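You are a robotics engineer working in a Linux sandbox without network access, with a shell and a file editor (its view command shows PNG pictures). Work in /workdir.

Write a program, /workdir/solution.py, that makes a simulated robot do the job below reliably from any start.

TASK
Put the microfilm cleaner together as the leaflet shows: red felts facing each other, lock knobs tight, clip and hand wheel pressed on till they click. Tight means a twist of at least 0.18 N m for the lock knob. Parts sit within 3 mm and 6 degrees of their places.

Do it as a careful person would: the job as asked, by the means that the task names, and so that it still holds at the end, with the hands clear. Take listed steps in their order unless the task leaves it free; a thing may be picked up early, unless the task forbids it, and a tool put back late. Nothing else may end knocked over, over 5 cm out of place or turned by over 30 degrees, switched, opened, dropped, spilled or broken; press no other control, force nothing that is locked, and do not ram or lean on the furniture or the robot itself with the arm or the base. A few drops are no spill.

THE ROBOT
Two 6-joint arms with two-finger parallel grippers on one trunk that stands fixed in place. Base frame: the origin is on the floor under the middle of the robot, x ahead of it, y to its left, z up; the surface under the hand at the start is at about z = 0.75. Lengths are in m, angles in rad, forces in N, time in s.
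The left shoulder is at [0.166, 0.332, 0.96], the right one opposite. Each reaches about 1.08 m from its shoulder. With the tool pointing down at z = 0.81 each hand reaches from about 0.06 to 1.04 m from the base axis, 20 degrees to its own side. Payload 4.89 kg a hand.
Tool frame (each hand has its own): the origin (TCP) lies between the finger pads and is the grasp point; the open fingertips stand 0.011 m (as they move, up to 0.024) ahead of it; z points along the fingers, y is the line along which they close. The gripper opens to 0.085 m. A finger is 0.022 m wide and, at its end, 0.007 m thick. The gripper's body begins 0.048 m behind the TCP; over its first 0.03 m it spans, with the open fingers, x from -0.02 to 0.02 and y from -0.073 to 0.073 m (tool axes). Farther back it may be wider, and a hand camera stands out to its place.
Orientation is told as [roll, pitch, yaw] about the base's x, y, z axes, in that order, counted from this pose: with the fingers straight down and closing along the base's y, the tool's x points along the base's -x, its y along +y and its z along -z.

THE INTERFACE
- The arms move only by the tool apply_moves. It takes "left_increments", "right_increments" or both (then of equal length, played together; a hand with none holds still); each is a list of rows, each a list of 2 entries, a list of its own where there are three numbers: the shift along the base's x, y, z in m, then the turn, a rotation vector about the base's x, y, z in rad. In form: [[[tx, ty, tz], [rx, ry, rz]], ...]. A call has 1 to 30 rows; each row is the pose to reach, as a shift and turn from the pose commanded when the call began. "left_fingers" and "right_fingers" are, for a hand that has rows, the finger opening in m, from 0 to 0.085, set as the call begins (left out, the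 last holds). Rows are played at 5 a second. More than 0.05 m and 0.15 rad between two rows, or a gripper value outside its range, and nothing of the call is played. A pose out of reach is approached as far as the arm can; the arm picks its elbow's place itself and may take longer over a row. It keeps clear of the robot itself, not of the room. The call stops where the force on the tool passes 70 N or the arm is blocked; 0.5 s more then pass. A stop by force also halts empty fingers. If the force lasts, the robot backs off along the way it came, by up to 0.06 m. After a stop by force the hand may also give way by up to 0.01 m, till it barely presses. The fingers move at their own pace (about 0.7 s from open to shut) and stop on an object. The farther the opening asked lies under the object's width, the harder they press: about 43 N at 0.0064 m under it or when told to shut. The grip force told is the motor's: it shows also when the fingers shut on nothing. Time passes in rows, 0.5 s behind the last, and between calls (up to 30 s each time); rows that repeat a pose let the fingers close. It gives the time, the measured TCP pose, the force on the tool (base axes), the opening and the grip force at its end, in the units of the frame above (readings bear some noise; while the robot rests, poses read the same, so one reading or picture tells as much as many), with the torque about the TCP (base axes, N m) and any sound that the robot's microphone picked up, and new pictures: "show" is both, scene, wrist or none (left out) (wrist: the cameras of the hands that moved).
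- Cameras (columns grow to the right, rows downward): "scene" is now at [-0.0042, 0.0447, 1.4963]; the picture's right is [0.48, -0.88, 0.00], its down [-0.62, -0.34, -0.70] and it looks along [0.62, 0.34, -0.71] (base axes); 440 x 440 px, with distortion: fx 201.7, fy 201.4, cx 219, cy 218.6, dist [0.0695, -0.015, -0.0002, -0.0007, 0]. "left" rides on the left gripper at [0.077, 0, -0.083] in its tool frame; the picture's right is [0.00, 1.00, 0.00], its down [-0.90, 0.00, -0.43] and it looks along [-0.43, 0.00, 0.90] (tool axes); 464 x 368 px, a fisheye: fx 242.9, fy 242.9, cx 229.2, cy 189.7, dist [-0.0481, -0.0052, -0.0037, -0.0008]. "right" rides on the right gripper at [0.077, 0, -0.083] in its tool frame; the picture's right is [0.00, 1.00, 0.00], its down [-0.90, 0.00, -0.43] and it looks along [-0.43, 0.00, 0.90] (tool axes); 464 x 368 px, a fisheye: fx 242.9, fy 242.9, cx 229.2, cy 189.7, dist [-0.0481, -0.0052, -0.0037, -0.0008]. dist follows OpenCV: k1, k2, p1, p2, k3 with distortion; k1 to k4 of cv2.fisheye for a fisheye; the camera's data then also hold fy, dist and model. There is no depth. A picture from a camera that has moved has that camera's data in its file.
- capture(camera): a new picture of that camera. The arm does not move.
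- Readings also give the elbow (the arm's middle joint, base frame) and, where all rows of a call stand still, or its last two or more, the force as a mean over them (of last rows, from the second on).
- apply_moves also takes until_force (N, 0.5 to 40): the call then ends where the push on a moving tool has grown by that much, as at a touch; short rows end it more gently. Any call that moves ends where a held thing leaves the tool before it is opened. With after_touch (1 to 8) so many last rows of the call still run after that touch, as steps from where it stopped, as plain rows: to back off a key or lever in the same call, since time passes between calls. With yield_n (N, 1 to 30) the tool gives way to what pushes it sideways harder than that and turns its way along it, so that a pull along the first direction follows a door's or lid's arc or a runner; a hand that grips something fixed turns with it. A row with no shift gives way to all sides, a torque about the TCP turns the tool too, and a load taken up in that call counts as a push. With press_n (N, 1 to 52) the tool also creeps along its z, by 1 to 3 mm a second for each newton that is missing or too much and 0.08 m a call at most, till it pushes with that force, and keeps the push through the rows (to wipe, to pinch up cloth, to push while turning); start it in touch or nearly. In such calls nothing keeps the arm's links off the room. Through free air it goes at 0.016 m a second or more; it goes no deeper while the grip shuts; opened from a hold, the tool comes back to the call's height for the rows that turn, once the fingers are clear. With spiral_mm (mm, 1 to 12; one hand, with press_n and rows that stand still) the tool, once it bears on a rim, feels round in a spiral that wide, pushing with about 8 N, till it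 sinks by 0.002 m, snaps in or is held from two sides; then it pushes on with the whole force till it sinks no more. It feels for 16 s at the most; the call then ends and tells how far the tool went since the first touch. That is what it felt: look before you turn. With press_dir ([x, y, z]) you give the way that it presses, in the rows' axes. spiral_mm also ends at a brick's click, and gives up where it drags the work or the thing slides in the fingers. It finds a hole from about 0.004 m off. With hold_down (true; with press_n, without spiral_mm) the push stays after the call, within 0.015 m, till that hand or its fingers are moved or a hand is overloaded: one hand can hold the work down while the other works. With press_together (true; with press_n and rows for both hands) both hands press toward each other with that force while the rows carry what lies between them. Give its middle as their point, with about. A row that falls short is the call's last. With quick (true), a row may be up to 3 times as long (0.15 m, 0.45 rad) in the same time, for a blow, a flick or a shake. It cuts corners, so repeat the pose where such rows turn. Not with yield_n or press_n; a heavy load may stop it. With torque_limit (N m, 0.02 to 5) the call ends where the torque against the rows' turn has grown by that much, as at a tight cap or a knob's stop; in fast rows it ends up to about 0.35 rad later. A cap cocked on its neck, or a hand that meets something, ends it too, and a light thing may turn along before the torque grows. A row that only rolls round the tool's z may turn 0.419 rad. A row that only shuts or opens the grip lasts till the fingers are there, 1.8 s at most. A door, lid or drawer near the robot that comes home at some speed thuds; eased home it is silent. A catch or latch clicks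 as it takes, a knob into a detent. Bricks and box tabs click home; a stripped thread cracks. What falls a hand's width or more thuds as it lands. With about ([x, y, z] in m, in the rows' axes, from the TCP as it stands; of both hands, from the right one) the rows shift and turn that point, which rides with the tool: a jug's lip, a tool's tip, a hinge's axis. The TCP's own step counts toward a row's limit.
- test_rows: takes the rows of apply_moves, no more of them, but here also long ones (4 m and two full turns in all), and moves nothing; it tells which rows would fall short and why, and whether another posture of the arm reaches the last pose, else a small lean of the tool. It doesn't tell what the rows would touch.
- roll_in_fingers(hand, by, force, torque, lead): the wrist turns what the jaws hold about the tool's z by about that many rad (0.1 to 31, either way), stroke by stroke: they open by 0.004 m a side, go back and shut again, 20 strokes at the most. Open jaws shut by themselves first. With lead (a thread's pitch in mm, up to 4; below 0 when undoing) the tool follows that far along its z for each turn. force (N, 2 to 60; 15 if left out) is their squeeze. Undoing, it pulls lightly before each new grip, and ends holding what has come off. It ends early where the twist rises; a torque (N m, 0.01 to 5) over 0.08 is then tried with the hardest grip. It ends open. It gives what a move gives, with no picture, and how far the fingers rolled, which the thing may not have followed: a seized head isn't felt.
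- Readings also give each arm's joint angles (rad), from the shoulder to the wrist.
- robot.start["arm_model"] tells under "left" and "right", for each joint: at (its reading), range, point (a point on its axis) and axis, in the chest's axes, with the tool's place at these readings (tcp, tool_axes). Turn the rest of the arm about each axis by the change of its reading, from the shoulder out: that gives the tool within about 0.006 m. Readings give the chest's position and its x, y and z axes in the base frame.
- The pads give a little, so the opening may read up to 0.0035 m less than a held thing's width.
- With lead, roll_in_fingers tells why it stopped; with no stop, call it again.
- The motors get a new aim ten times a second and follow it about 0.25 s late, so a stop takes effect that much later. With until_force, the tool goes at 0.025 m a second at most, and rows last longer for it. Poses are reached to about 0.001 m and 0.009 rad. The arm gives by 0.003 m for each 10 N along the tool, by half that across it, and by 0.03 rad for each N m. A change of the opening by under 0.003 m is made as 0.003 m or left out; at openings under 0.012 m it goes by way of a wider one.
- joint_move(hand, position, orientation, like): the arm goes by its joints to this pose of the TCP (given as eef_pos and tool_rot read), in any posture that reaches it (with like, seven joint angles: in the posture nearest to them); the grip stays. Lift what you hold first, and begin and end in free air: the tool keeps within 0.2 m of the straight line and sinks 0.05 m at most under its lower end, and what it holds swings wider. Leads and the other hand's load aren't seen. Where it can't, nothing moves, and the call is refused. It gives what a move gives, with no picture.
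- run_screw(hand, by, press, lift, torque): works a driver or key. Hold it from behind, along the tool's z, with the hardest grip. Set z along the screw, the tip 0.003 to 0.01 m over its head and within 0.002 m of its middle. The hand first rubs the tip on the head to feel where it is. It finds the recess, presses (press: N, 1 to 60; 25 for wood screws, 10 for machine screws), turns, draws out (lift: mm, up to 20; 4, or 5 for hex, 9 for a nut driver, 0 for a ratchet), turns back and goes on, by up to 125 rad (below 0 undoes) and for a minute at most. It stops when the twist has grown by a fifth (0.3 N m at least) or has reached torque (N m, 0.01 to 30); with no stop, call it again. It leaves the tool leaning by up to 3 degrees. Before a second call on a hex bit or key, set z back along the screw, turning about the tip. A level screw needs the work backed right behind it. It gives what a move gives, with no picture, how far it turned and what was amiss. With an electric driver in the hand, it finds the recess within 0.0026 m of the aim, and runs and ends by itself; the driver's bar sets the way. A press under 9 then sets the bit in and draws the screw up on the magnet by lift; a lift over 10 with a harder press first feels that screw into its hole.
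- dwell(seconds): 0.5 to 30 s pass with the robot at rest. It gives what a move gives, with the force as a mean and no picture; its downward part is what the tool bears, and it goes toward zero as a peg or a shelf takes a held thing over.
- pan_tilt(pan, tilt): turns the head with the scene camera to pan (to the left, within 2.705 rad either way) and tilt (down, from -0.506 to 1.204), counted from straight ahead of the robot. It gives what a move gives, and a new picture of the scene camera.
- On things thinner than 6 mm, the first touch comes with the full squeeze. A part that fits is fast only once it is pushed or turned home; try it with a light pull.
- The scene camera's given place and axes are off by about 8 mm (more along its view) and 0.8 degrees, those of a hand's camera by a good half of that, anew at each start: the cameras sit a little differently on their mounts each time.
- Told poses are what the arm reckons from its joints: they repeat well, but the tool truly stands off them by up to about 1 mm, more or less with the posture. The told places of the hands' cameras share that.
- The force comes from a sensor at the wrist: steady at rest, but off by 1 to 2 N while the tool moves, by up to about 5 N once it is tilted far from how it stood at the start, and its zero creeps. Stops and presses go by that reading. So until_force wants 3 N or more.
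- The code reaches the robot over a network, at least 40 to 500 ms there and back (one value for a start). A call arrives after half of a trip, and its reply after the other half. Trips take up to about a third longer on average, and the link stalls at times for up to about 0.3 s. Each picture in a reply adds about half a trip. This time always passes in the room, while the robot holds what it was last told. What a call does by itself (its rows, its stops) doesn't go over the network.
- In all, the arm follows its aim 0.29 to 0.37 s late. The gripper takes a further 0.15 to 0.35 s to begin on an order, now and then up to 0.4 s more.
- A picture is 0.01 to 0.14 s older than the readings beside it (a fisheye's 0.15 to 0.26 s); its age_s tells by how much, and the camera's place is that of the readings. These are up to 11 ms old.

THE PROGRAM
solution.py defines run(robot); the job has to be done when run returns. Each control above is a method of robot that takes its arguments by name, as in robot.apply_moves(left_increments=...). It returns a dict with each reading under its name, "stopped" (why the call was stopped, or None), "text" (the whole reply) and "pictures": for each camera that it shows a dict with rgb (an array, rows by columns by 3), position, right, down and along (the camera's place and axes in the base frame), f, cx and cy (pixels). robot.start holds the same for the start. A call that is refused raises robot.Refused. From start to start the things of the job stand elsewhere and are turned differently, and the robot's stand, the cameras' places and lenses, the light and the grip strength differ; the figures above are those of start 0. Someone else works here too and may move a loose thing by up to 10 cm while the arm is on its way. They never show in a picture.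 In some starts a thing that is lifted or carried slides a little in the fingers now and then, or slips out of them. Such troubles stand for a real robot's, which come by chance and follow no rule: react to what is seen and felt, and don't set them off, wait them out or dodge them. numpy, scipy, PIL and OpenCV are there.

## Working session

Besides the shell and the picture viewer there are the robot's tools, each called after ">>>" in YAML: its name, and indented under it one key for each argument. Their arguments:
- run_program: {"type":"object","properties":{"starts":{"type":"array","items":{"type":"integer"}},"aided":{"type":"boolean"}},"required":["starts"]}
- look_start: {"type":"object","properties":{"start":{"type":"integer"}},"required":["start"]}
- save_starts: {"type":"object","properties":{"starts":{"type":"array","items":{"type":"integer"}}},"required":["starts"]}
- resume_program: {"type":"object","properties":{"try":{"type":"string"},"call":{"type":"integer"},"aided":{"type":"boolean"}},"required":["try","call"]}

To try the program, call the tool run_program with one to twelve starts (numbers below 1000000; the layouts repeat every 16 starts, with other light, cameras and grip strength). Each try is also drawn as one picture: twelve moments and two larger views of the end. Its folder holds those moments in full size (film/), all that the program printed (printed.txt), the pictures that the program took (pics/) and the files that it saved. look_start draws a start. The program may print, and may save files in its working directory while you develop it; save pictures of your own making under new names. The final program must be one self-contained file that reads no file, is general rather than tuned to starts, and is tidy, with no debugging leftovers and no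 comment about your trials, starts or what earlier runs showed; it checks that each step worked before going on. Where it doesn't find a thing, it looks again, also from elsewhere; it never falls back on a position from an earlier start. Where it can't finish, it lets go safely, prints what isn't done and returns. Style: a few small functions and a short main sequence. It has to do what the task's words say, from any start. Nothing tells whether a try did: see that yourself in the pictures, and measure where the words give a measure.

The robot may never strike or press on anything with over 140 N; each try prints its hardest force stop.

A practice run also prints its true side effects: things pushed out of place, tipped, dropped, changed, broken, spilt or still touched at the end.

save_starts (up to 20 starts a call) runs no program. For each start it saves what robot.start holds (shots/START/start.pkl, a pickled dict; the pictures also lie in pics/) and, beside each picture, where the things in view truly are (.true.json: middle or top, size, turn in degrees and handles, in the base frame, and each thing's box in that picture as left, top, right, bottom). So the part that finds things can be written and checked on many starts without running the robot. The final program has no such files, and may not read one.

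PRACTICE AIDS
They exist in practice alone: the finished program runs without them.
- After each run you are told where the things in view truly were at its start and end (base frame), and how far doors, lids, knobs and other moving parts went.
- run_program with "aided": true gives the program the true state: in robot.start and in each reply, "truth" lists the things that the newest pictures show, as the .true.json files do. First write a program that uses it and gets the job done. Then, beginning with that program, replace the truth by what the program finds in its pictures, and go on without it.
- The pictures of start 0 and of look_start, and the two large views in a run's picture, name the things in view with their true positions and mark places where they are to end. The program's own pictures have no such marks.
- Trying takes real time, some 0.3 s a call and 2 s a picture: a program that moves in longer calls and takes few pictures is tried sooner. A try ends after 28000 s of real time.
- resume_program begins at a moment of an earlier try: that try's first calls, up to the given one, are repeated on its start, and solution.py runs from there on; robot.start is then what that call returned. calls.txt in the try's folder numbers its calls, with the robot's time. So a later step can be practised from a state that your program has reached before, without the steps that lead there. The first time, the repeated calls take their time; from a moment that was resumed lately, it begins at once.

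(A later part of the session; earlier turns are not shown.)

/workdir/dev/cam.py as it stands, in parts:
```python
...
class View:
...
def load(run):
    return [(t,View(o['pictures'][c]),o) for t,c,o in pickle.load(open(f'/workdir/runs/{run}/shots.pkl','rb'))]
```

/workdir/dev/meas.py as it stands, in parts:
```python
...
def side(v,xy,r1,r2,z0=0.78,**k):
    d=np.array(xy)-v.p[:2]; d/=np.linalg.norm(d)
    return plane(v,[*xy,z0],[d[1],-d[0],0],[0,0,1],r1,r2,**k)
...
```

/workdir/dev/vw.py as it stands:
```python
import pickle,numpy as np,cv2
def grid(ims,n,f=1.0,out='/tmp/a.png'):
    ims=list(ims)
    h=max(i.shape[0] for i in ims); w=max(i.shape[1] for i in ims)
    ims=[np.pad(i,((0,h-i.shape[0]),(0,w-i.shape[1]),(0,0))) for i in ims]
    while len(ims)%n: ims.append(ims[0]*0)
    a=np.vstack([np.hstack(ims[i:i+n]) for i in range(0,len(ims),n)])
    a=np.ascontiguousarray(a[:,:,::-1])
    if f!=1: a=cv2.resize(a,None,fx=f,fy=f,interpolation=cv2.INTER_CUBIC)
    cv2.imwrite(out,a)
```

View /tmp/a.png

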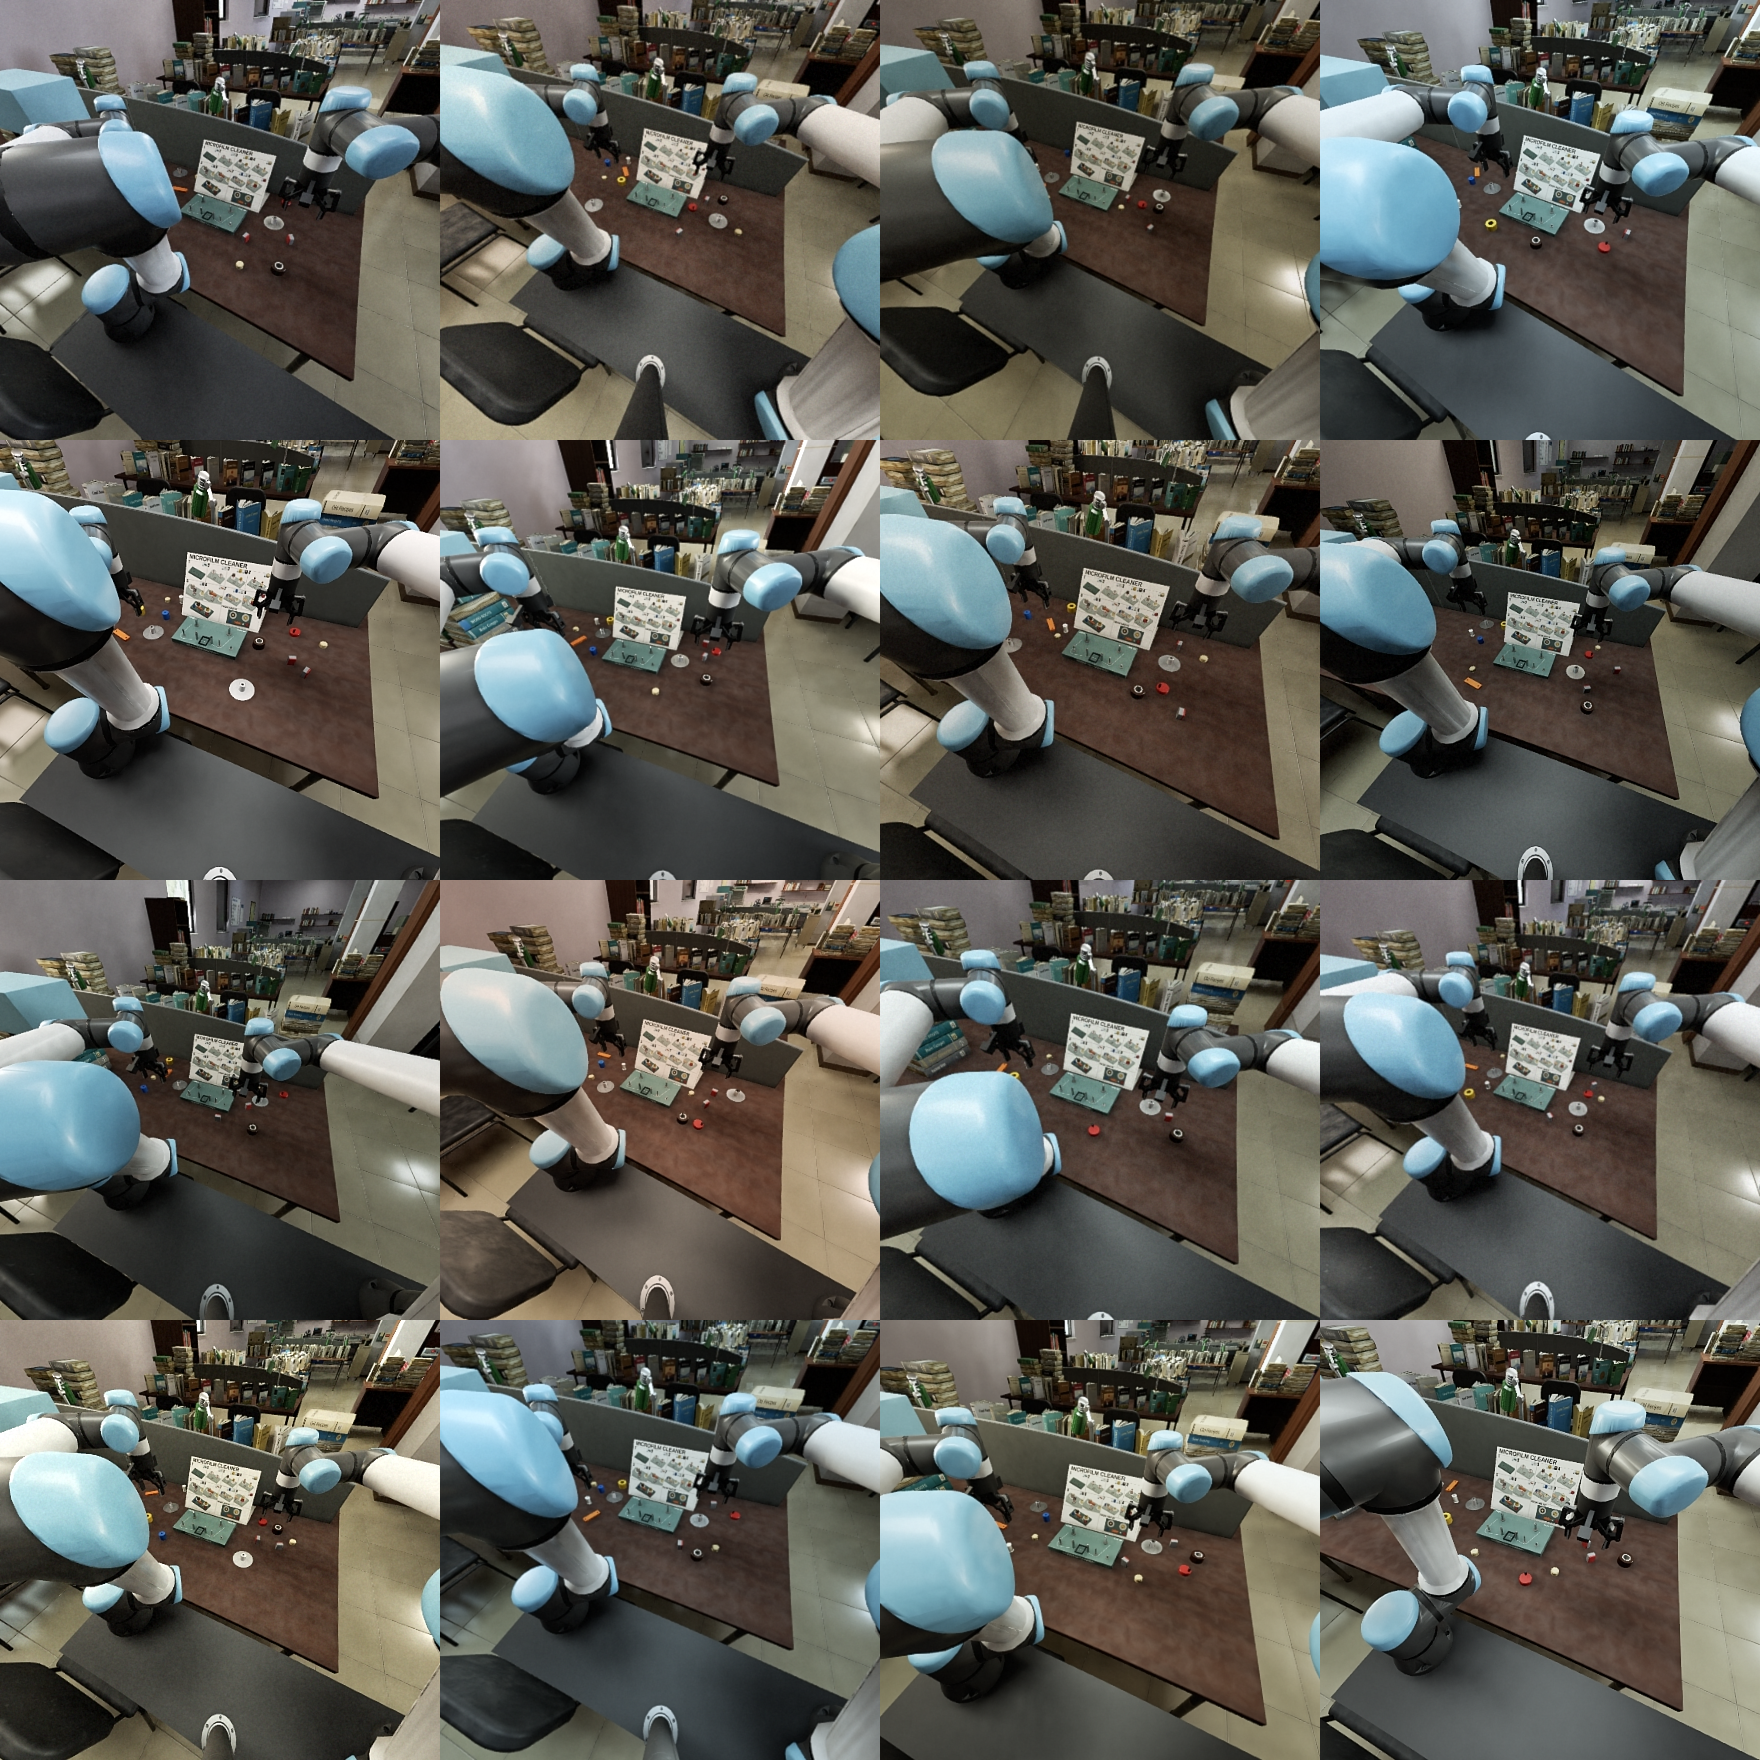

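View /tmp/b.png

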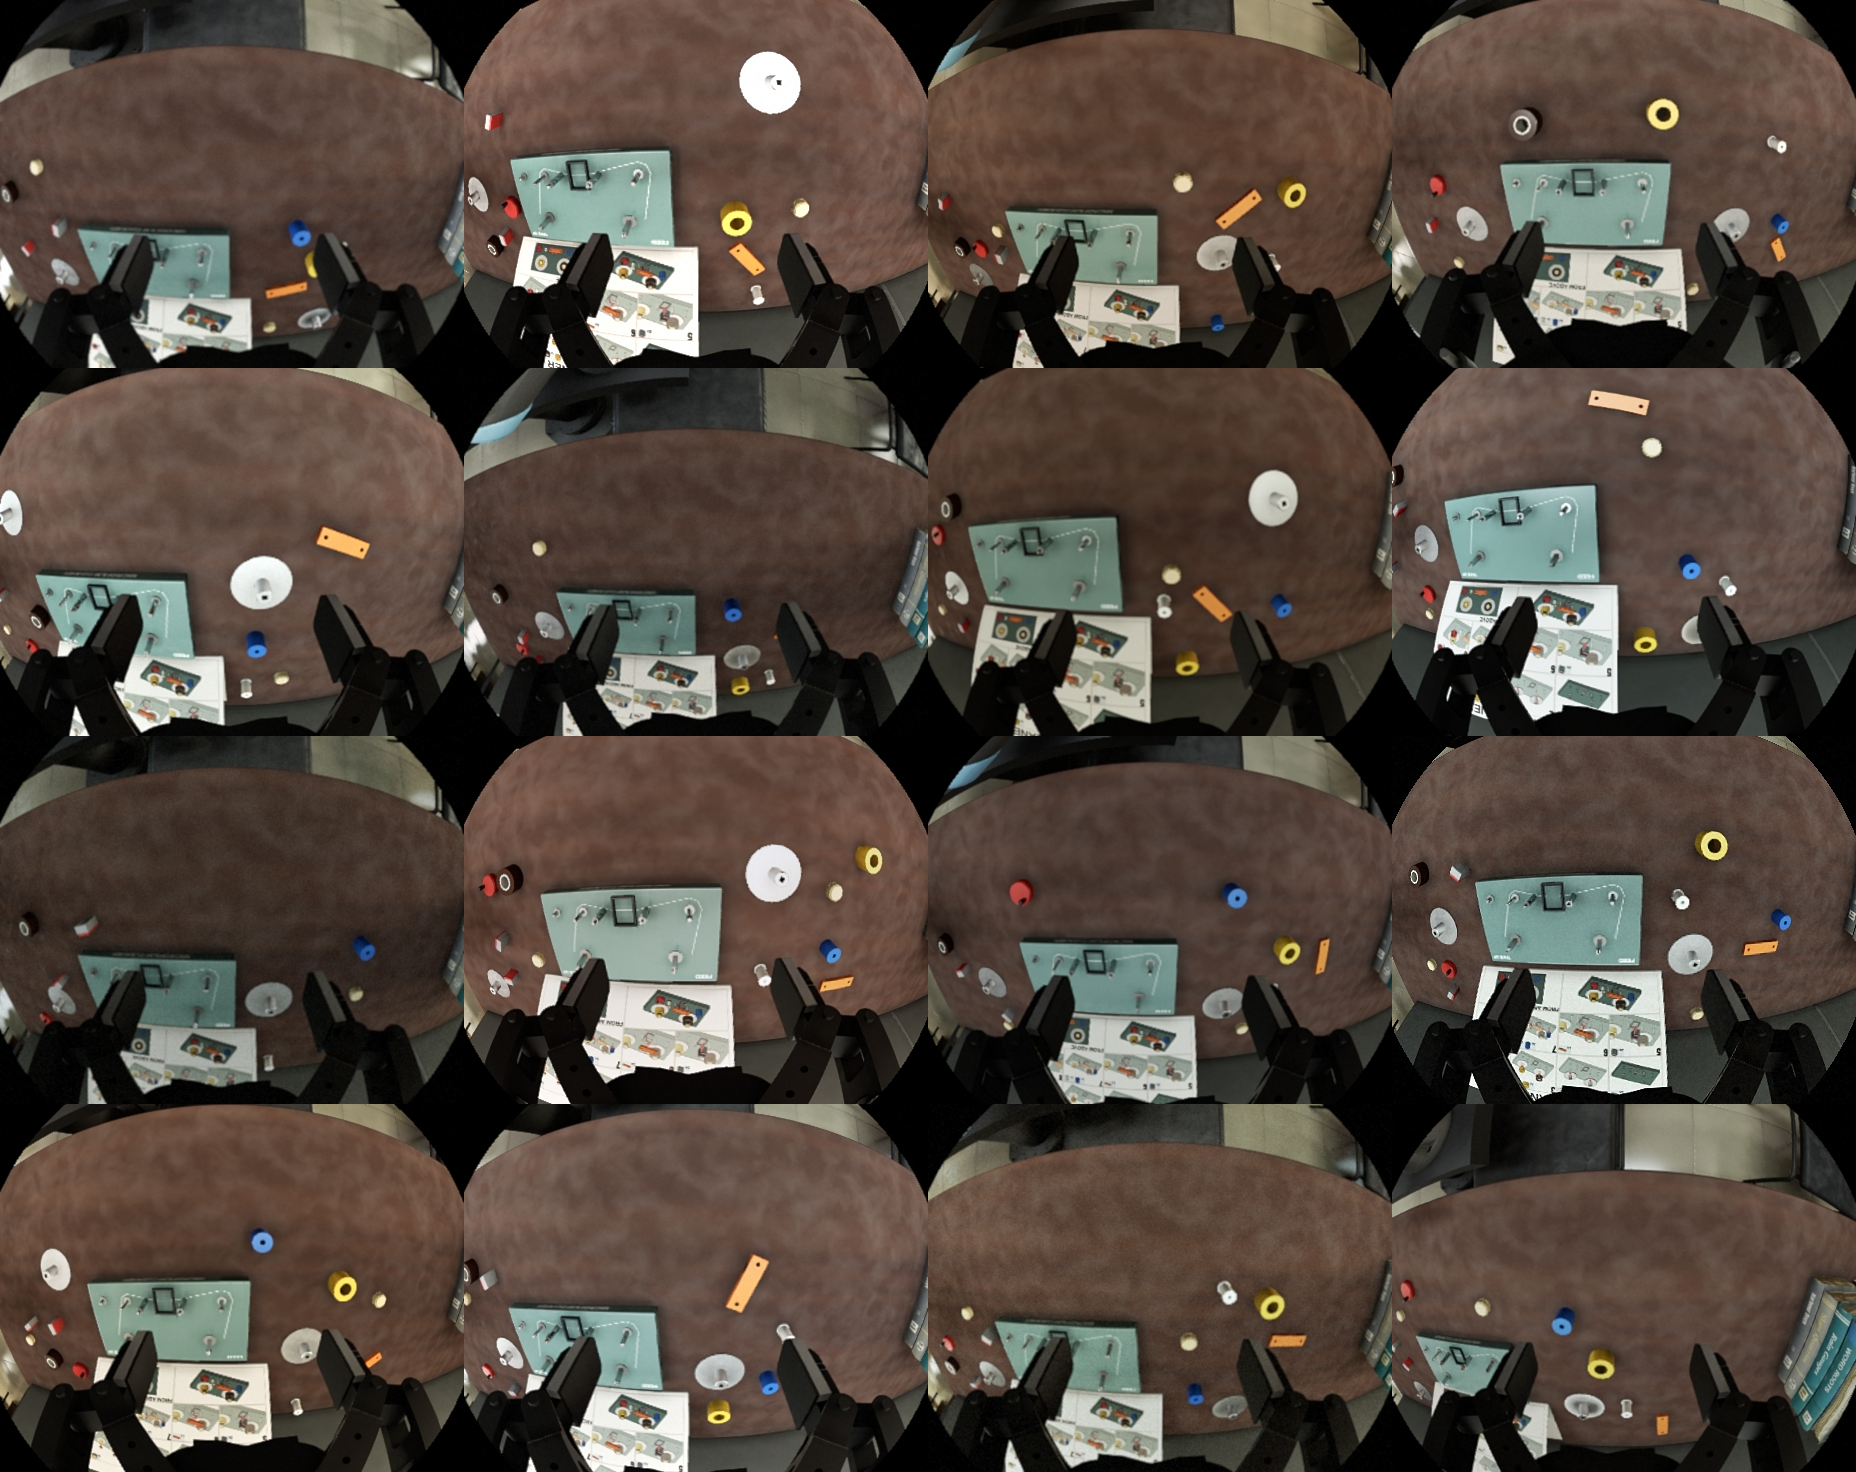

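```bash
cd /workdir; python3 - <<'E'
import sys; sys.path.insert(0,'dev')
from vw import *; from cam import *
S=load('004_start3'); print([t for t,v,o in S])
S7=load('007_start3'); print([t for t,v,o in S7]); S8=load('008_start3'); print([t for t,v,o in S8])
grid([v.rgb for t,v,o in S7+S8 if 'above' in t],4,1.0,'/tmp/a.png')
grid([v.rgb[40:300,90:370] for t,v,o in S if t not in ('cal','dside','dtop','spin')][:24],6,1.0,'/tmp/b.png')
E
```

```text
['cal', 'cal', 'cal', 'cal', 'cal', 'cal', 'cal', 'cal', 'cal', 'cal', 'cal', 'cal', 'dside', 'dside', 'dside', 'dside', 'dside', 'dtop', 'dtop', 'dtop', 'dtop', 'spin', 'spin', 'roll', 'roll', 'roll', 'core', 'core', 'core', 'guide', 'guide', 'guide', 'platter', 'platter', 'platter', 'dust', 'dust', 'dust', 'clip', 'clip', 'clip', 'wheel', 'wheel', 'wheel', 'felt', 'felt', 'felt', 'knob', 'knob']
['grip', 'above', 'done', 'grip', 'above', 'done', 'grip', 'above', 'knob', 'knob', 'knob', 'knob', 'done']
['knob', 'done', 'grip', 'above', 'done', 'grip', 'above', 'clip', 'clip', 'done', 'grip', 'above', 'done', 'grip', 'above', 'done', 'grip', 'above', 'wheel', 'wheel', 'done', 'end']
```

View /tmp/a.png

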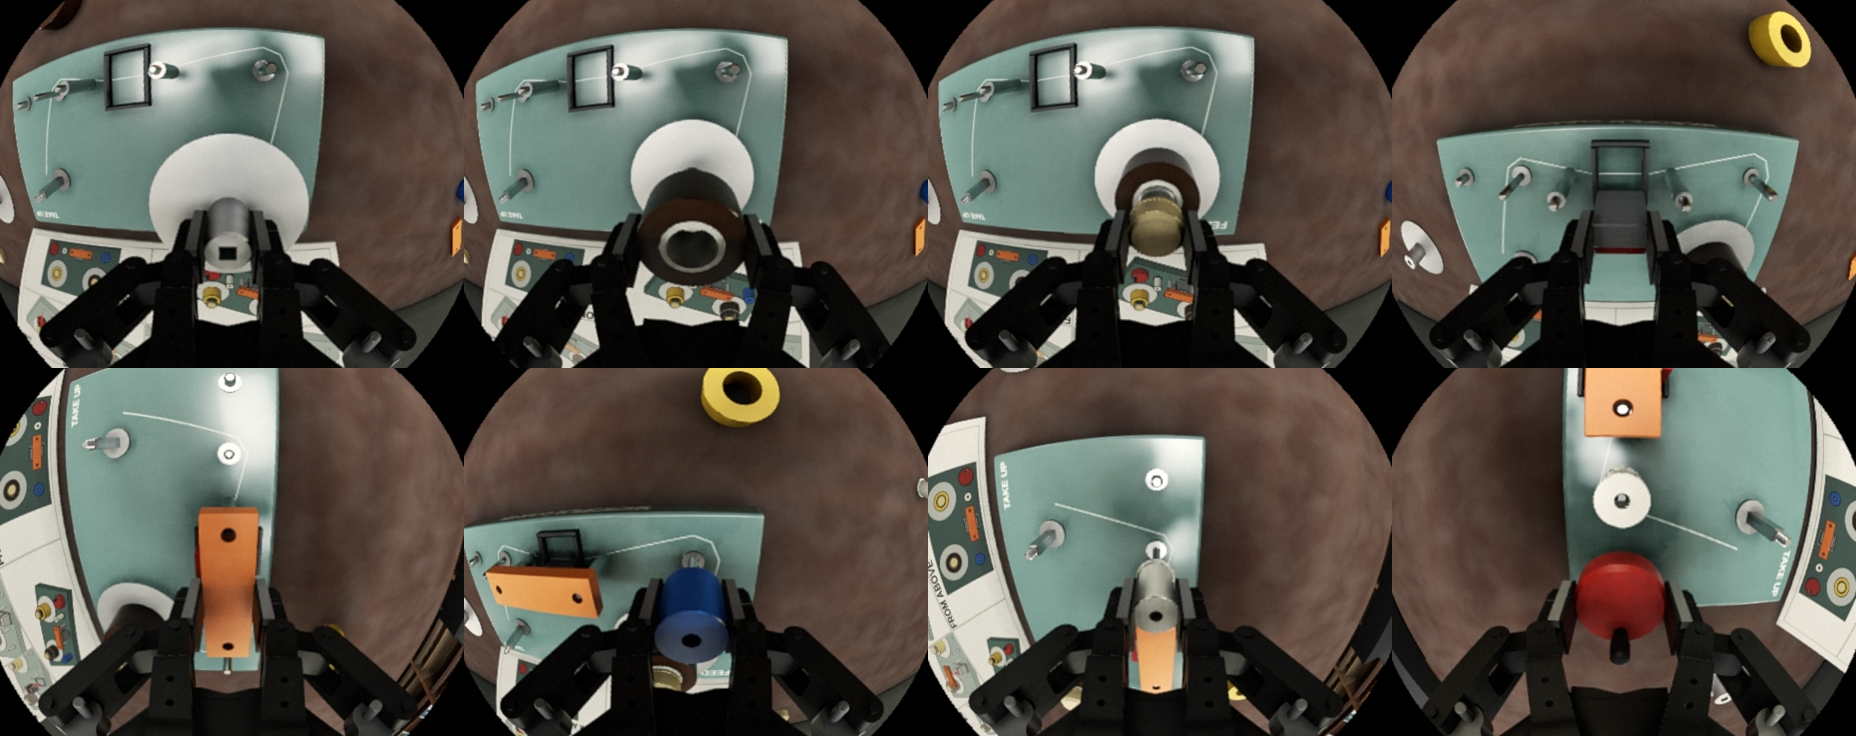

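View /tmp/b.png

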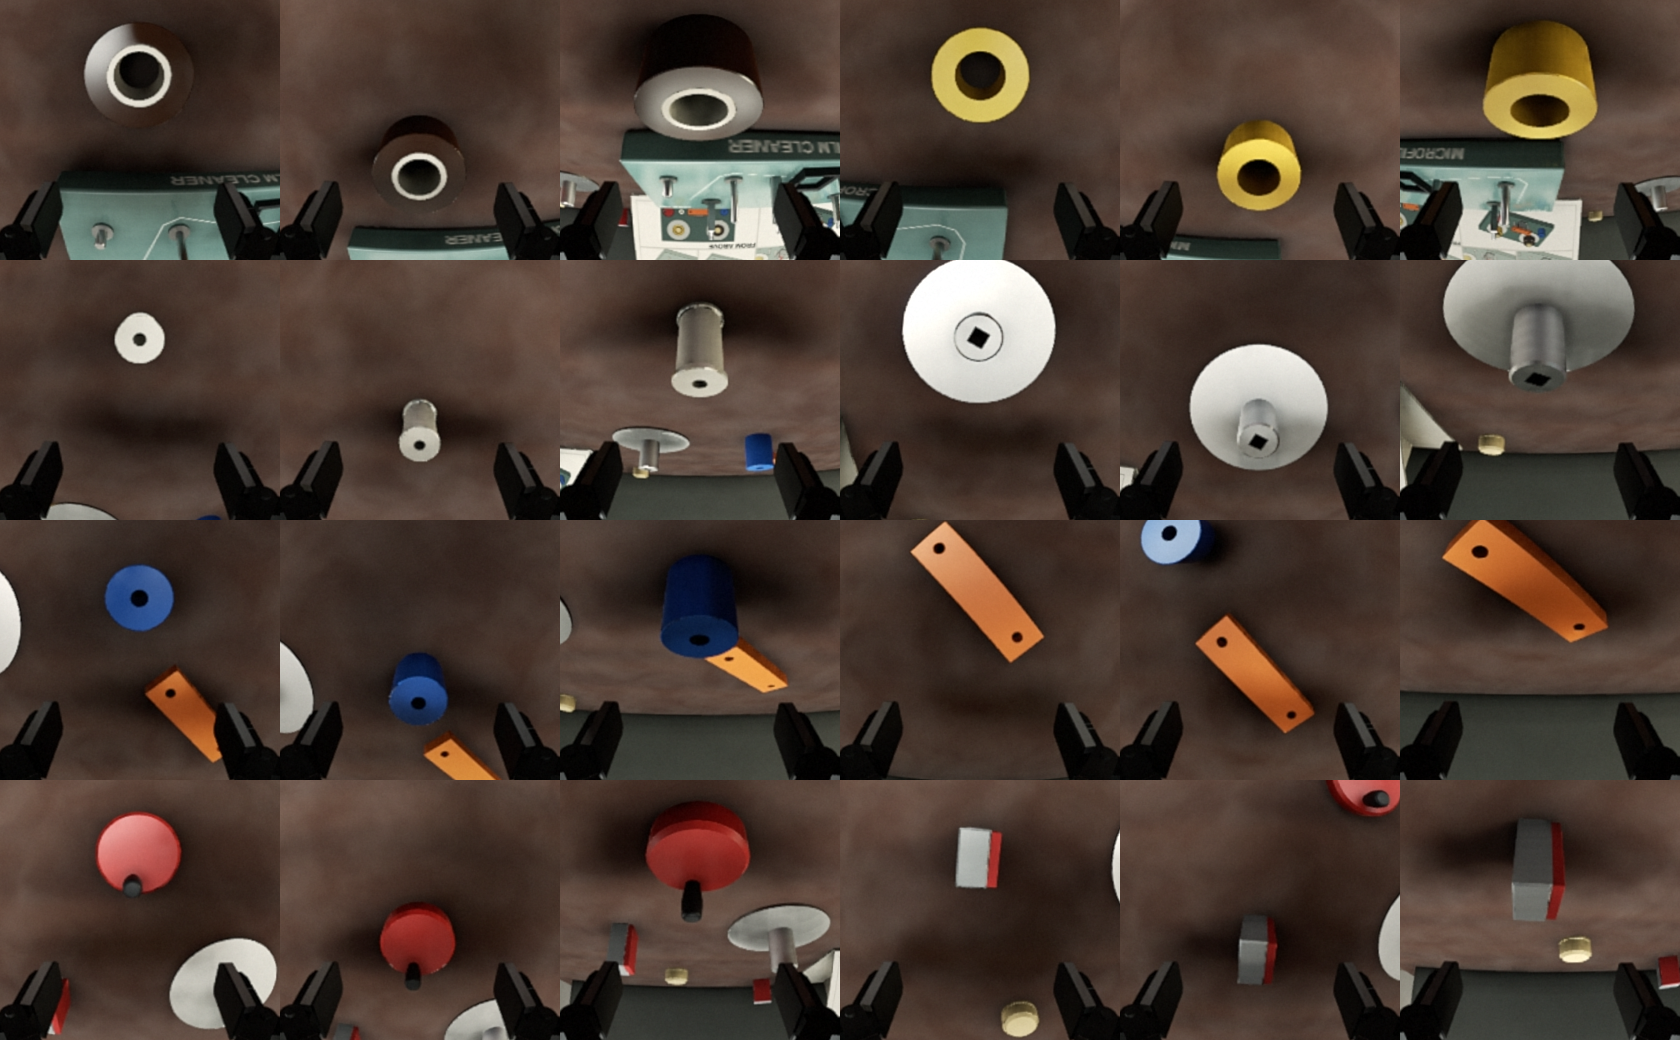

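```bash
mkdir -p /workdir/src; cd /workdir; cat dev/e6.py | head -60; cat runs/008_start3/printed.txt | tail -20 | cut -c1-400; ls runs/008_start3
```

```text
def run(robot):
    L=H(robot,'left')
    for k in range(3):
        o=robot.roll_in_fingers(hand='left',by=8.0,force=15,torque=0.25,lead=1.0); L.last=o; L.sync(); show(L,'roll'); print(o['text'].split('\n')[-3:]); truth(snap(robot,'left','knob'),'lock knob')
        if o['fingers rolled']<7.9: break
    L.go(rpy=[0,0,L.last['left_tool_rot'][2]],fingers=0.0,hold=2); show(L,'regrip')
    for k in range(5):
        y=L.R.as_euler('xyz')[2]
        L.go(rpy=[0,0,y-0.01],hold=2); show(L,'twist')
        if abs(L.last['left_ft_torque'][2])>0.22: break
    letgo(L,0.045,'lock knob')
    L.go([0.55,0.2,0.93],[0,0,0])
    # felt: closes along its 30 mm side
    yaw=np.radians(-4+90)
    pick(L,0.6852,-0.0480-0.0025,0.801,yaw,0.05)
    put(L,-0.054+0.0102+0.0025,0.005,0.85,0.831,0,'felt',force=6)
    letgo(L,0.034,'felt pad block')
    pick(L,0.7605,0.9065,0.777,np.radians(-139+180),0.045)
    put(L,-0.054,0.005,0.865,0.8485,np.pi/2,'clip',force=10)
    L.go(hold=5,press_n=30); L.sync(); show(L,'press'); truth(snap(robot,'left','clip'),'pad clip')
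    L.go(hold=5,press_n=50); L.sync(); show(L,'press'); truth(snap(robot,'left','clip'),'pad clip')
    letgo(L,0.036,'pad clip')
    pick(L,0.6633,0.8609,0.790,0,0.05)
    put(L,-0.054,0.110,0.865,0.823,0,'dust'); letgo(L,0.044,'dust roller')
    pick(L,0.4708,0.7873,0.792,0,0.045)
    put(L,-0.054,-0.070,0.867,0.825,np.pi/2,'guide'); letgo(L,0.032,'guide roller')
    pick(L,0.5713,0.0207,0.776,np.radians(-10),0.07)
    put(L,-0.054,-0.126,0.832,0.809,-np.pi/2,'wheel',force=10)
    L.go(hold=5,press_n=30); L.sync(); show(L,'press'); truth(snap(robot,'left','wheel'),'hand wheel')
    L.go(hold=5,press_n=50); L.sync(); show(L,'press'); truth(snap(robot,'left','wheel'),'hand wheel')
    letgo(L,0.06,'hand wheel')
    L.go([0.6,0.4,0.93],[0,0,0],hold=2); snap(robot,'left','end')
    dump()
TRUE [([0.556, 0.405, 0.827], -90.0, 0)]
at t 323.6 p [0.6627, 0.8601, 0.7712] cmd-p [ 0.6  0.8 18.8] r [0.002, 0.005, 0.002] F [0.7, 0.2, -0.5] T [-0.04, 0.08, 0.01] w 0.0496 0.0 None {}
grip t 325.7 p [0.663, 0.8608, 0.7734] cmd-p [ 0.3  0.1 16.6] r [0.002, 0.003, 0.002] F [0.61, -0.43, 2.01] T [0.02, 0.26, 0.0] w 0.0336 40.3 None {}
above dust t 332.6 p [0.5562, 0.5099, 0.8461] cmd-p [ 0.2  0.3 18.9] r [0.002, 0.003, 0.002] F [0.3, 0.8, -0.5] T [-0.11, 0.04, -0.01] w 0.0336 40.7 None {}
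down (seat 0.8230) t 336.6 p [0.5559, 0.5096, 0.8065] cmd-p [0. 0. 0.] r [0.0, 0.003, 0.002] F [1.3, 0.5, -0.1] T [-0.05, 0.09, 0.0] w 0.0336 40.4 stopped in row 12 (left hand): the force on the tool changed by as much as was asked; the commanded pose now lies on the row's line, as far along as the tool got {}
TRUE [([0.556, 0.51, 0.802], -170.0, 0)]
at t 347.9 p [0.4711, 0.7876, 0.7921] cmd-p [-0.3 -0.3 -0.1] r [0.0, 0.004, 0.002] F [0.2, 0.3, -0.3] T [-0.04, 0.01, -0.01] w 0.0445 0.1 None {}
grip t 350.0 p [0.4711, 0.7876, 0.7921] cmd-p [-0.3 -0.3 -0.1] r [0.0, 0.004, 0.002] F [0.24, 0.21, -0.03] T [-0.05, 0.01, -0.01] w 0.0221 40.9 None {}
above guide t 357.2 p [0.5567, 0.33, 0.8666] cmd-p [-0.3  0.2  0.4] r [0.005, 0.004, 1.569] F [-0.4, -0.3, 0.3] T [0.04, -0.08, 0.0] w 0.0221 40.8 None {}
down (seat 0.8250) t 361.2 p [0.5567, 0.3303, 0.825] cmd-p [0. 0. 0.] r [0.007, 0.004, 1.569] F [0.2, -0.7, 0.2] T [0.1, -0.03, -0.01] w 0.0221 40.7 stopped in row 12 (left hand): the force on the tool changed by as much as was asked; the commanded pose now lies on the row's line, as far along as the tool got {}
TRUE [([0.556, 0.33, 0.803], -65.0, 0)]
at t 371.6 p [0.571, 0.0208, 0.7759] cmd-p [ 0.3 -0.1  0.1] r [0.0, -0.002, -0.176] F [0.9, 0.2, -0.6] T [-0.02, 0.12, -0.01] w 0.07 0.0 None {}
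grip t 373.8 p [0.5711, 0.0208, 0.7762] cmd-p [ 0.2 -0.1 -0.2] r [-0.002, -0.002, -0.176] F [0.94, -0.12, -0.78] T [0.05, 0.13, 0.0] w 0.0501 40.4 None {}
above wheel t 380.9 p [0.5563, 0.2738, 0.8321] cmd-p [ 0.1  0.4 -0.1] r [-0.004, -0.005, -1.566] F [1.4, 0.5, -0.8] T [-0.08, 0.19, -0.01] w 0.0501 40.0 None {}
down (seat 0.8090) t 383.8 p [0.5566, 0.2742, 0.8107] cmd-p [0. 0. 0.] r [-0.004, -0.005, -1.566] F [1.2, -0.2, 0.7] T [0.02, 0.13, -0.01] w 0.0501 40.3 stopped in row 7 (left hand): the force on the tool changed by as much as was asked; the commanded pose now lies on the row's line, as far along as the tool got {}
press t 385.9 p [0.5569, 0.2742, 0.8088] cmd-p [0. 0. 0.] r [0.0, -0.004, -1.565] F [-3.74, 1.56, 22.93] T [0.0, 0.14, 0.0] w 0.0501 40.5 None {}
TRUE [([0.556, 0.274, 0.804], -89.0, 0)]
press t 388.6 p [0.5571, 0.2737, 0.8013] cmd-p [0. 0. 0.] r [0.0, 0.0, -1.567] F [-6.54, 0.2, 40.64] T [0.09, 0.35, -0.02] w 0.0501 40.6 None {}
TRUE [([0.556, 0.274, 0.804], -89.0, 0)]
TRUE [([0.556, 0.274, 0.804], -89.0, 0)]
calls.txt
film
film.png
pics
printed.txt
shots.pkl
solution.py
```

```bash
cd /workdir; cat > src/a_model.py <<'E'
"""Puts the microfilm cleaner together with the left arm, in the order of the leaflet.

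Poses are 4 x 4 matrices in the base frame. The hand's frame sits at the TCP, with z up the
fingers, y along their closing line and the camera on the -x side. A part's frame sits in the
middle of its foot. The deck's frame sits in the middle of its top, x towards the leaflet.
"""
from collections import namedtuple
from itertools import product

import cv2
import numpy as np
from scipy.ndimage import gaussian_filter1d, map_coordinates
from scipy.optimize import least_squares
from scipy.spatial.transform import Rotation

MM = 0.001
PI = np.pi
TABLE_Z = 0.75
DECK_HEIGHT = 0.03


class Trouble(Exception):
    """A step did not work."""


# ---------------------------------------------------------------- geometry

def pose(x=0.0, y=0.0, z=0.0, yaw=0.0, pitch=0.0, roll=0.0):
    T = np.eye(4)
    T[:3, :3] = Rotation.from_euler('xyz', [roll, pitch, yaw]).as_matrix()
    T[:3, 3] = x, y, z
    return T


def apply(T, points):
    return np.asarray(points) @ T[:3, :3].T + T[:3, 3]


def inverse(T):
    return np.linalg.inv(T)


def raised(T, dz):
    return pose(z=dz) @ T


def wrap(angle):
    return (angle + PI) % (2 * PI) - PI


def yaw_of(T):
    return np.arctan2(T[1, 0] - T[0, 1], T[0, 0] + T[1, 1])


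def tilt_of(T):
    return np.arccos(np.clip(T[2, 2], -1, 1))


def apart(A, B):
    return np.linalg.norm(A[:3, 3] - B[:3, 3])


def unit(v):
    return v / (np.linalg.norm(v, axis=-1, keepdims=True) + 1e-12)


Solid = namedtuple('Solid', 'round centre half colour')


def box(dx, dy, z0, z1, colour=None, x=0.0, y=0.0):
    """An upright box, given in mm."""
    return Solid(False, np.array([x, y, (z0 + z1) / 2]) * MM, np.array([dx, dy, z1 - z0]) * MM / 2, colour)


def disc(d, z0, z1, colour=None, x=0.0, y=0.0):
    """An upright cylinder, given in mm."""
    return box(d, d, z0, z1, colour, x, y)._replace(round=True)


def distance(solids, points):
    """Signed distance from points to the nearest of the solids."""
    nearest = np.inf
    for s in solids:
        q = np.abs(points - s.centre)
        if s.round:
            q = np.stack([np.hypot(q[..., 0], q[..., 1]), q[..., 2]], -1) - s.half[1:]
        else:
            q = q - s.half
        nearest = np.minimum(nearest, np.linalg.norm(np.maximum(q, 0), axis=-1) + np.minimum(q.max(-1), 0))
    return nearest


def rim(s, z, n=24):
    """Points round a solid's outline at height z, with their outward normals."""
    if s.round:
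        a = (np.arange(n) + 0.5) * 2 * PI / n
        normal = np.c_[np.cos(a), np.sin(a), 0 * a]
        points = normal * s.half
    else:
        normal = np.repeat([[1, 0, 0], [0, 1, 0], [-1, 0, 0], [0, -1, 0]], n // 4, 0).astype(float)
        along = np.tile(np.linspace(-0.75, 0.75, n // 4), 4)[:, None] * np.cross([0, 0, 1], normal)
        points = (normal + along) * s.half
    return points + [s.centre[0], s.centre[1], z], normal


# ---------------------------------------------------------------- the kit

# solids and holes; the TCP's height over the foot and the jaws' width in a grip; how many turns
# about its axis leave the part as it was (0: any); whether the jaws need a pair of flat sides
Kind = namedtuple('Kind', 'solids holes grip_z width symmetry flat')
KINDS = {
    'film platter': Kind([disc(100, 0, 2.5, 'grey'), disc(25, 2.5, 39, 'grey')],
                         [box(8.6, 8.6, 0, 39)], 37 * MM, 25 * MM, 4, False),
    'film roll': Kind([disc(57, 0, 34.5, 'dark'), disc(33, 0, 35, 'grey')],
                      [disc(25.6, 0, 35)], 35 * MM, 56.5 * MM, 0, False),
    'empty core': Kind([disc(50, 0, 35, 'yellow')], [disc(25.6, 0, 35)], 35 * MM, 50 * MM, 0, False),
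    'lock knob': Kind([disc(32, 0, 18, 'brass')], [], 28 * MM, 31.5 * MM, 0, False),
    'felt pad block': Kind([box(30, 15, 0, 41, 'grey', y=-2.5), box(28, 5, 0, 40, 'red', y=7.5)],
                           [], 46 * MM, 30 * MM, 1, True),
    'pad clip': Kind([box(96, 28, 0, 12, 'orange')],
                     [disc(6.5, 0, 12, x=37), disc(6.5, 0, 12, x=-37)], 27 * MM, 28 * MM, 2, True),
    'dust roller': Kind([disc(34, 0, 39, 'blue')], [disc(8.4, 0, 39)], 38 * MM, 34 * MM, 0, False),
    'guide roller': Kind([disc(21, 2, 39, 'grey'), disc(24, 0, 2, 'grey'), disc(24, 39, 41, 'grey')],
                         [disc(6.2, 0, 41)], 40 * MM, 23 * MM, 0, False),
    'hand wheel': Kind([disc(50, 0, 19, 'red'), disc(8, 19, 40, 'dark', x=17)], [], 27 * MM, 50 * MM, 1, False),
}

DECK = [box(180, 320, -30, 0), box(50, 39, 0, 8, x=-54, y=5),
        disc(11, 0, 47.5, x=33, y=85), disc(11, 0, 47.5, x=33, y=-85),
        disc(11, 0, 50, x=-54, y=42), disc(11, 0, 50, x=-54, y=-32),
        disc(7.5, 0, 39, x=-54, y=110), disc(5.5, 0, 39, x=-54, y=-70), disc(7, 0, 18, x=-54, y=-126)]
FILM_PATH = np.array([[26.4, 113.9], [-53.9, 129.2], [-68.1, 123], [-73, 110.1], [-54, 25], [-54, -15],
                      [-67, -70], [-59.9, -81.9], [20, -107.6]]) * MM

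# the part, its place in the deck's frame, and the height at which it meets its pin or slot
Step = namedtuple('Step', 'kind seat entry')


def step(kind, x, y, z, entry, yaw=0):
    return Step(kind, pose(x * MM, y * MM, z * MM, np.radians(yaw)), entry * MM)


STEPS = [
    step('film platter', 33, 85, 3, 47.5), step('film platter', 33, -85, 3, 47.5),
    step('film roll', 33, 85, 5.5, 47.5), step('empty core', 33, -85, 5.5, 47.5),
    step('lock knob', 33, 85, 42, 47.5), step('lock knob', 33, -85, 42, 47.5),
    step('felt pad block', -43.6, 5, 0, 8, yaw=90), step('felt pad block', -64.4, 5, 0, 8, yaw=-90),
    step('pad clip', -54, 5, 41, 50, yaw=90),
    step('dust roller', -54, 110, 3, 39), step('guide roller', -54, -70, 3, 39),
    step('hand wheel', -54, -126, 3, 18, yaw=-90),
]


class Part:
    """One part of the kit, where it was last seen."""

    def __init__(self, name, T, score=1.0):
        self.name, self.kind, self.T, self.score = name, KINDS[name], T, score
        self.height = max(s.centre[2] + s.half[2] for s in self.kind.solids)
        self.hull = np.vstack([rim(s, s.centre[2] + end * s.half[2], 16)[0]
                               for s in self.kind.solids for end in (-1, 1)])

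    def middle(self):
        return apply(self.T, [0, 0, self.height / 2])
E
cat > src/b_arm.py <<'E'


# ---------------------------------------------------------------- the arm

ROLL_LIMIT = 2.8     # of the last joint
STRETCH = 0.806      # of upper arm and forearm together, short of a straight elbow
CAMERA = np.array([-0.077, 0.0, 0.083])


def tip_depth(opening):
    """How far the fingertips stand below the TCP."""
    return np.sqrt(0.05715 ** 2 - (opening / 2 - 0.005) ** 2) - 0.0321


def hand_balls(opening):
    """Rows of x, y, z, radius that fill the hand, in its own frame."""
    w, tip = opening / 2 / MM, -tip_depth(opening) / MM
    half = [(x, w + 3.5, tip + 3.5, 3.5) for x in (-7.5, 0, 7.5)]
    half += [(x, w + 6.5, tip + z, 6.5) for x in (-4.5, 4.5) for z in (13, 23, 33)]
    half += [(0, w + 13, tip + 52, 15), (0, (w + 68) / 2, tip + 65, 20), (0, 53, 66, 21), (0, 35, 85, 25)]
    body = [(0, 0, 75, 28), (0, 0, 110, 42), (0, 0, 150, 42), (0, 0, 190, 46), (0, 0, 242, 60),
            (-50, 0, 100, 26), (-76, 0, 96, 28), (34, 0, 112, 20)]
    return np.array(half + [(x, -y, z, r) for x, y, z, r in half] + body) * MM


class Hand:
    """The left arm with its gripper and camera."""

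    def __init__(self, robot):
        self.robot, self.reply = robot, robot.start
        self.base = np.add(robot.start['chest position'], robot.start['arm_model']['left']['point'][0])
        self.aim = self.measured()
        self.opening = 0.085
        self.mount = np.zeros(6)
        self.heard = ''

    def measured(self):
        roll, pitch, yaw = self.reply['left_tool_rot']
        return pose(*self.reply['left_eef_pos'], yaw, pitch, roll)

    def heading(self, T):
        """The direction of the arm's plane when the hand is at T."""
        x, y = (apply(T, [0, 0, 0.242]) - self.base)[:2]
        return np.arctan2(y, x) + np.arcsin(min(1, 0.134 / np.hypot(x, y)))

    def roll(self, T):
        return wrap(yaw_of(T) - self.heading(T))

    def balls(self, T, opening):
        """Rows of x, y, z, radius that fill hand, wrist and forearm at T; None if T is out of reach."""
        heading = self.heading(T)
        left = np.array([-np.sin(heading), np.cos(heading), 0])
        middle = apply(T, [0, 0, 0.242]) - 0.1 * unit(np.cross(left, T[:3, 2]))
        first = middle + 0.127 * left
        span = first - self.base
        if not 0.2 < np.linalg.norm(span) < STRETCH or abs(self.roll(T)) > ROLL_LIMIT:
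            return None
        arm = [[*middle, 0.062], [*(middle + first) / 2, 0.05], [*first, 0.062], [*first - 0.08 * unit(span), 0.055]]
        hand = hand_balls(opening)
        return np.vstack([np.c_[apply(T, hand[:, :3]), hand[:, 3]], arm])

    def between(self, A, B, step=0.04, turn=0.14):
        """Poses from A to B, turning the way round that the last joint allows."""
        yaws = [self.heading(T) + self.roll(T) for T in (A, B)]
        leans = [Rotation.from_matrix((T @ pose(yaw=-yaw))[:3, :3]).as_rotvec() for T, yaw in zip((A, B), yaws)]
        lean, yaw = np.linalg.norm(leans[1] - leans[0]), abs(yaws[1] - yaws[0])
        angle = np.hypot(lean, yaw) if lean > 0.02 else yaw * min(1, turn / 0.14) + lean
        poses = []
        for t in np.linspace(0, 1, int(max(apart(A, B) / step, angle / turn)) + 2)[1:]:
            T = pose(*A[:3, 3] + t * (B - A)[:3, 3], yaws[0] + t * (yaws[1] - yaws[0]))
            T[:3, :3] = Rotation.from_rotvec(leans[0] + t * (leans[1] - leans[0])).as_matrix() @ T[:3, :3]
            poses.append(T)
        return poses

    def play(self, poses, opening=None, **options):
        """Moves through the poses; tells whether the move was stopped."""
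        if opening is not None:
            self.opening = options['left_fingers'] = float(opening)
        for i in range(0, len(poses), 30):
            rows = [[(T - self.aim)[:3, 3].tolist(),
                     Rotation.from_matrix(T[:3, :3] @ self.aim[:3, :3].T).as_rotvec().tolist()]
                    for T in poses[i:i + 30]]
            self.reply = self.robot.apply_moves(left_increments=rows, **options)
            self.heard += str(self.reply.get('heard') or '')
            self.aim = poses[i:i + 30][-1]
            if self.reply['stopped'] or 'press_n' in options:
                self.aim = self.measured()
            if self.reply['stopped']:
                return True
        return False

    def move(self, T, opening=None, step=0.04, turn=0.14, **options):
        return self.play(self.between(self.aim, T, step, turn), opening, **options)

    def follow(self, corners, opening=None):
        """Moves through free air from corner to corner."""
        poses = [self.aim]
        for T in corners:
            if not np.allclose(T, poses[-1], atol=1e-4):
                poses += self.between(poses[-1], T)
        if self.play(poses[1:] + poses[-1:], opening):
            raise Trouble(f'the arm was stopped on its way ({self.reply["stopped"]})')

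    def grip(self, opening):
        self.play([self.aim], opening)
        return self.reply['left_opening']

    def look(self):
        return View(self.robot.capture(camera='left')['pictures']['left'], self)


class Bench:
    """What is known to stand on the table."""

    def __init__(self, hand):
        self.hand = hand
        self.deck = None
        self.furniture = []
        self.loose, self.fitted = [], []

    def obstacles(self, without=None):
        parts = [(p.T, p.kind.solids) for p in self.loose + self.fitted if p is not without]
        return [(self.deck, DECK)] + parts

    def gap(self, balls, without=None):
        """The least room round the balls; the furniture is given a wider berth than the kit."""
        return min((distance(solids, apply(inverse(T), balls[:, :3])) - balls[:, 3]).min() - berth
                   for group, berth in ((self.obstacles(without), 0.0), (self.furniture, 0.012))
                   for T, solids in group)

    def room(self, poses, opening, part=None, grasp=None):
        """The least room round the arm at these poses, and round the part if it is held so."""
        balls = [self.hand.balls(T, opening) for T in poses]
        if any(b is None for b in balls):
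            return -1.0
        if grasp is not None:
            balls += [np.c_[apply(T @ inverse(grasp), part.hull), 0 * part.hull[:, 0]] for T in poses]
        return self.gap(np.vstack(balls), part)

    def travel(self, goal, opening=None, part=None, grasp=None):
        """Takes the hand to the goal by a low way that is clear."""
        hand, best = self.hand, (-np.inf, None)
        start, width = hand.aim, part.kind.width if grasp is not None else max(hand.opening, opening or 0)
        ends = min(self.room([T], width, part, grasp) for T in (start, goal))
        for rise, back in sorted(product((0, 0.02, 0.04, 0.07, 0.12, 0.2), (0, 0.08, 0.16, 0.26)), key=sum):
            top = max(start[2, 3], goal[2, 3]) + rise
            highs = [raised(T, top - T[2, 3]) for T in (start, goal)]
            vias = [pose(*-back * self.deck[:3, 0]) @ T for T in highs]
            for corners in ([highs[0], *vias, highs[1], goal], [*vias, goal]):
                poses = [T for A, B in zip([start] + corners, corners) for T in hand.between(A, B, 0.015)]
                room = self.room(poses, width, part, grasp)
                if room > min(0.012, ends - MM):
                    return hand.follow(corners, opening)
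                best = max(best, (room, corners), key=lambda b: b[0])
        if best[0] < 0:
            raise Trouble('there is no clear way for the hand')
        hand.follow(best[1], opening)
E
```

```text
(no output)
```

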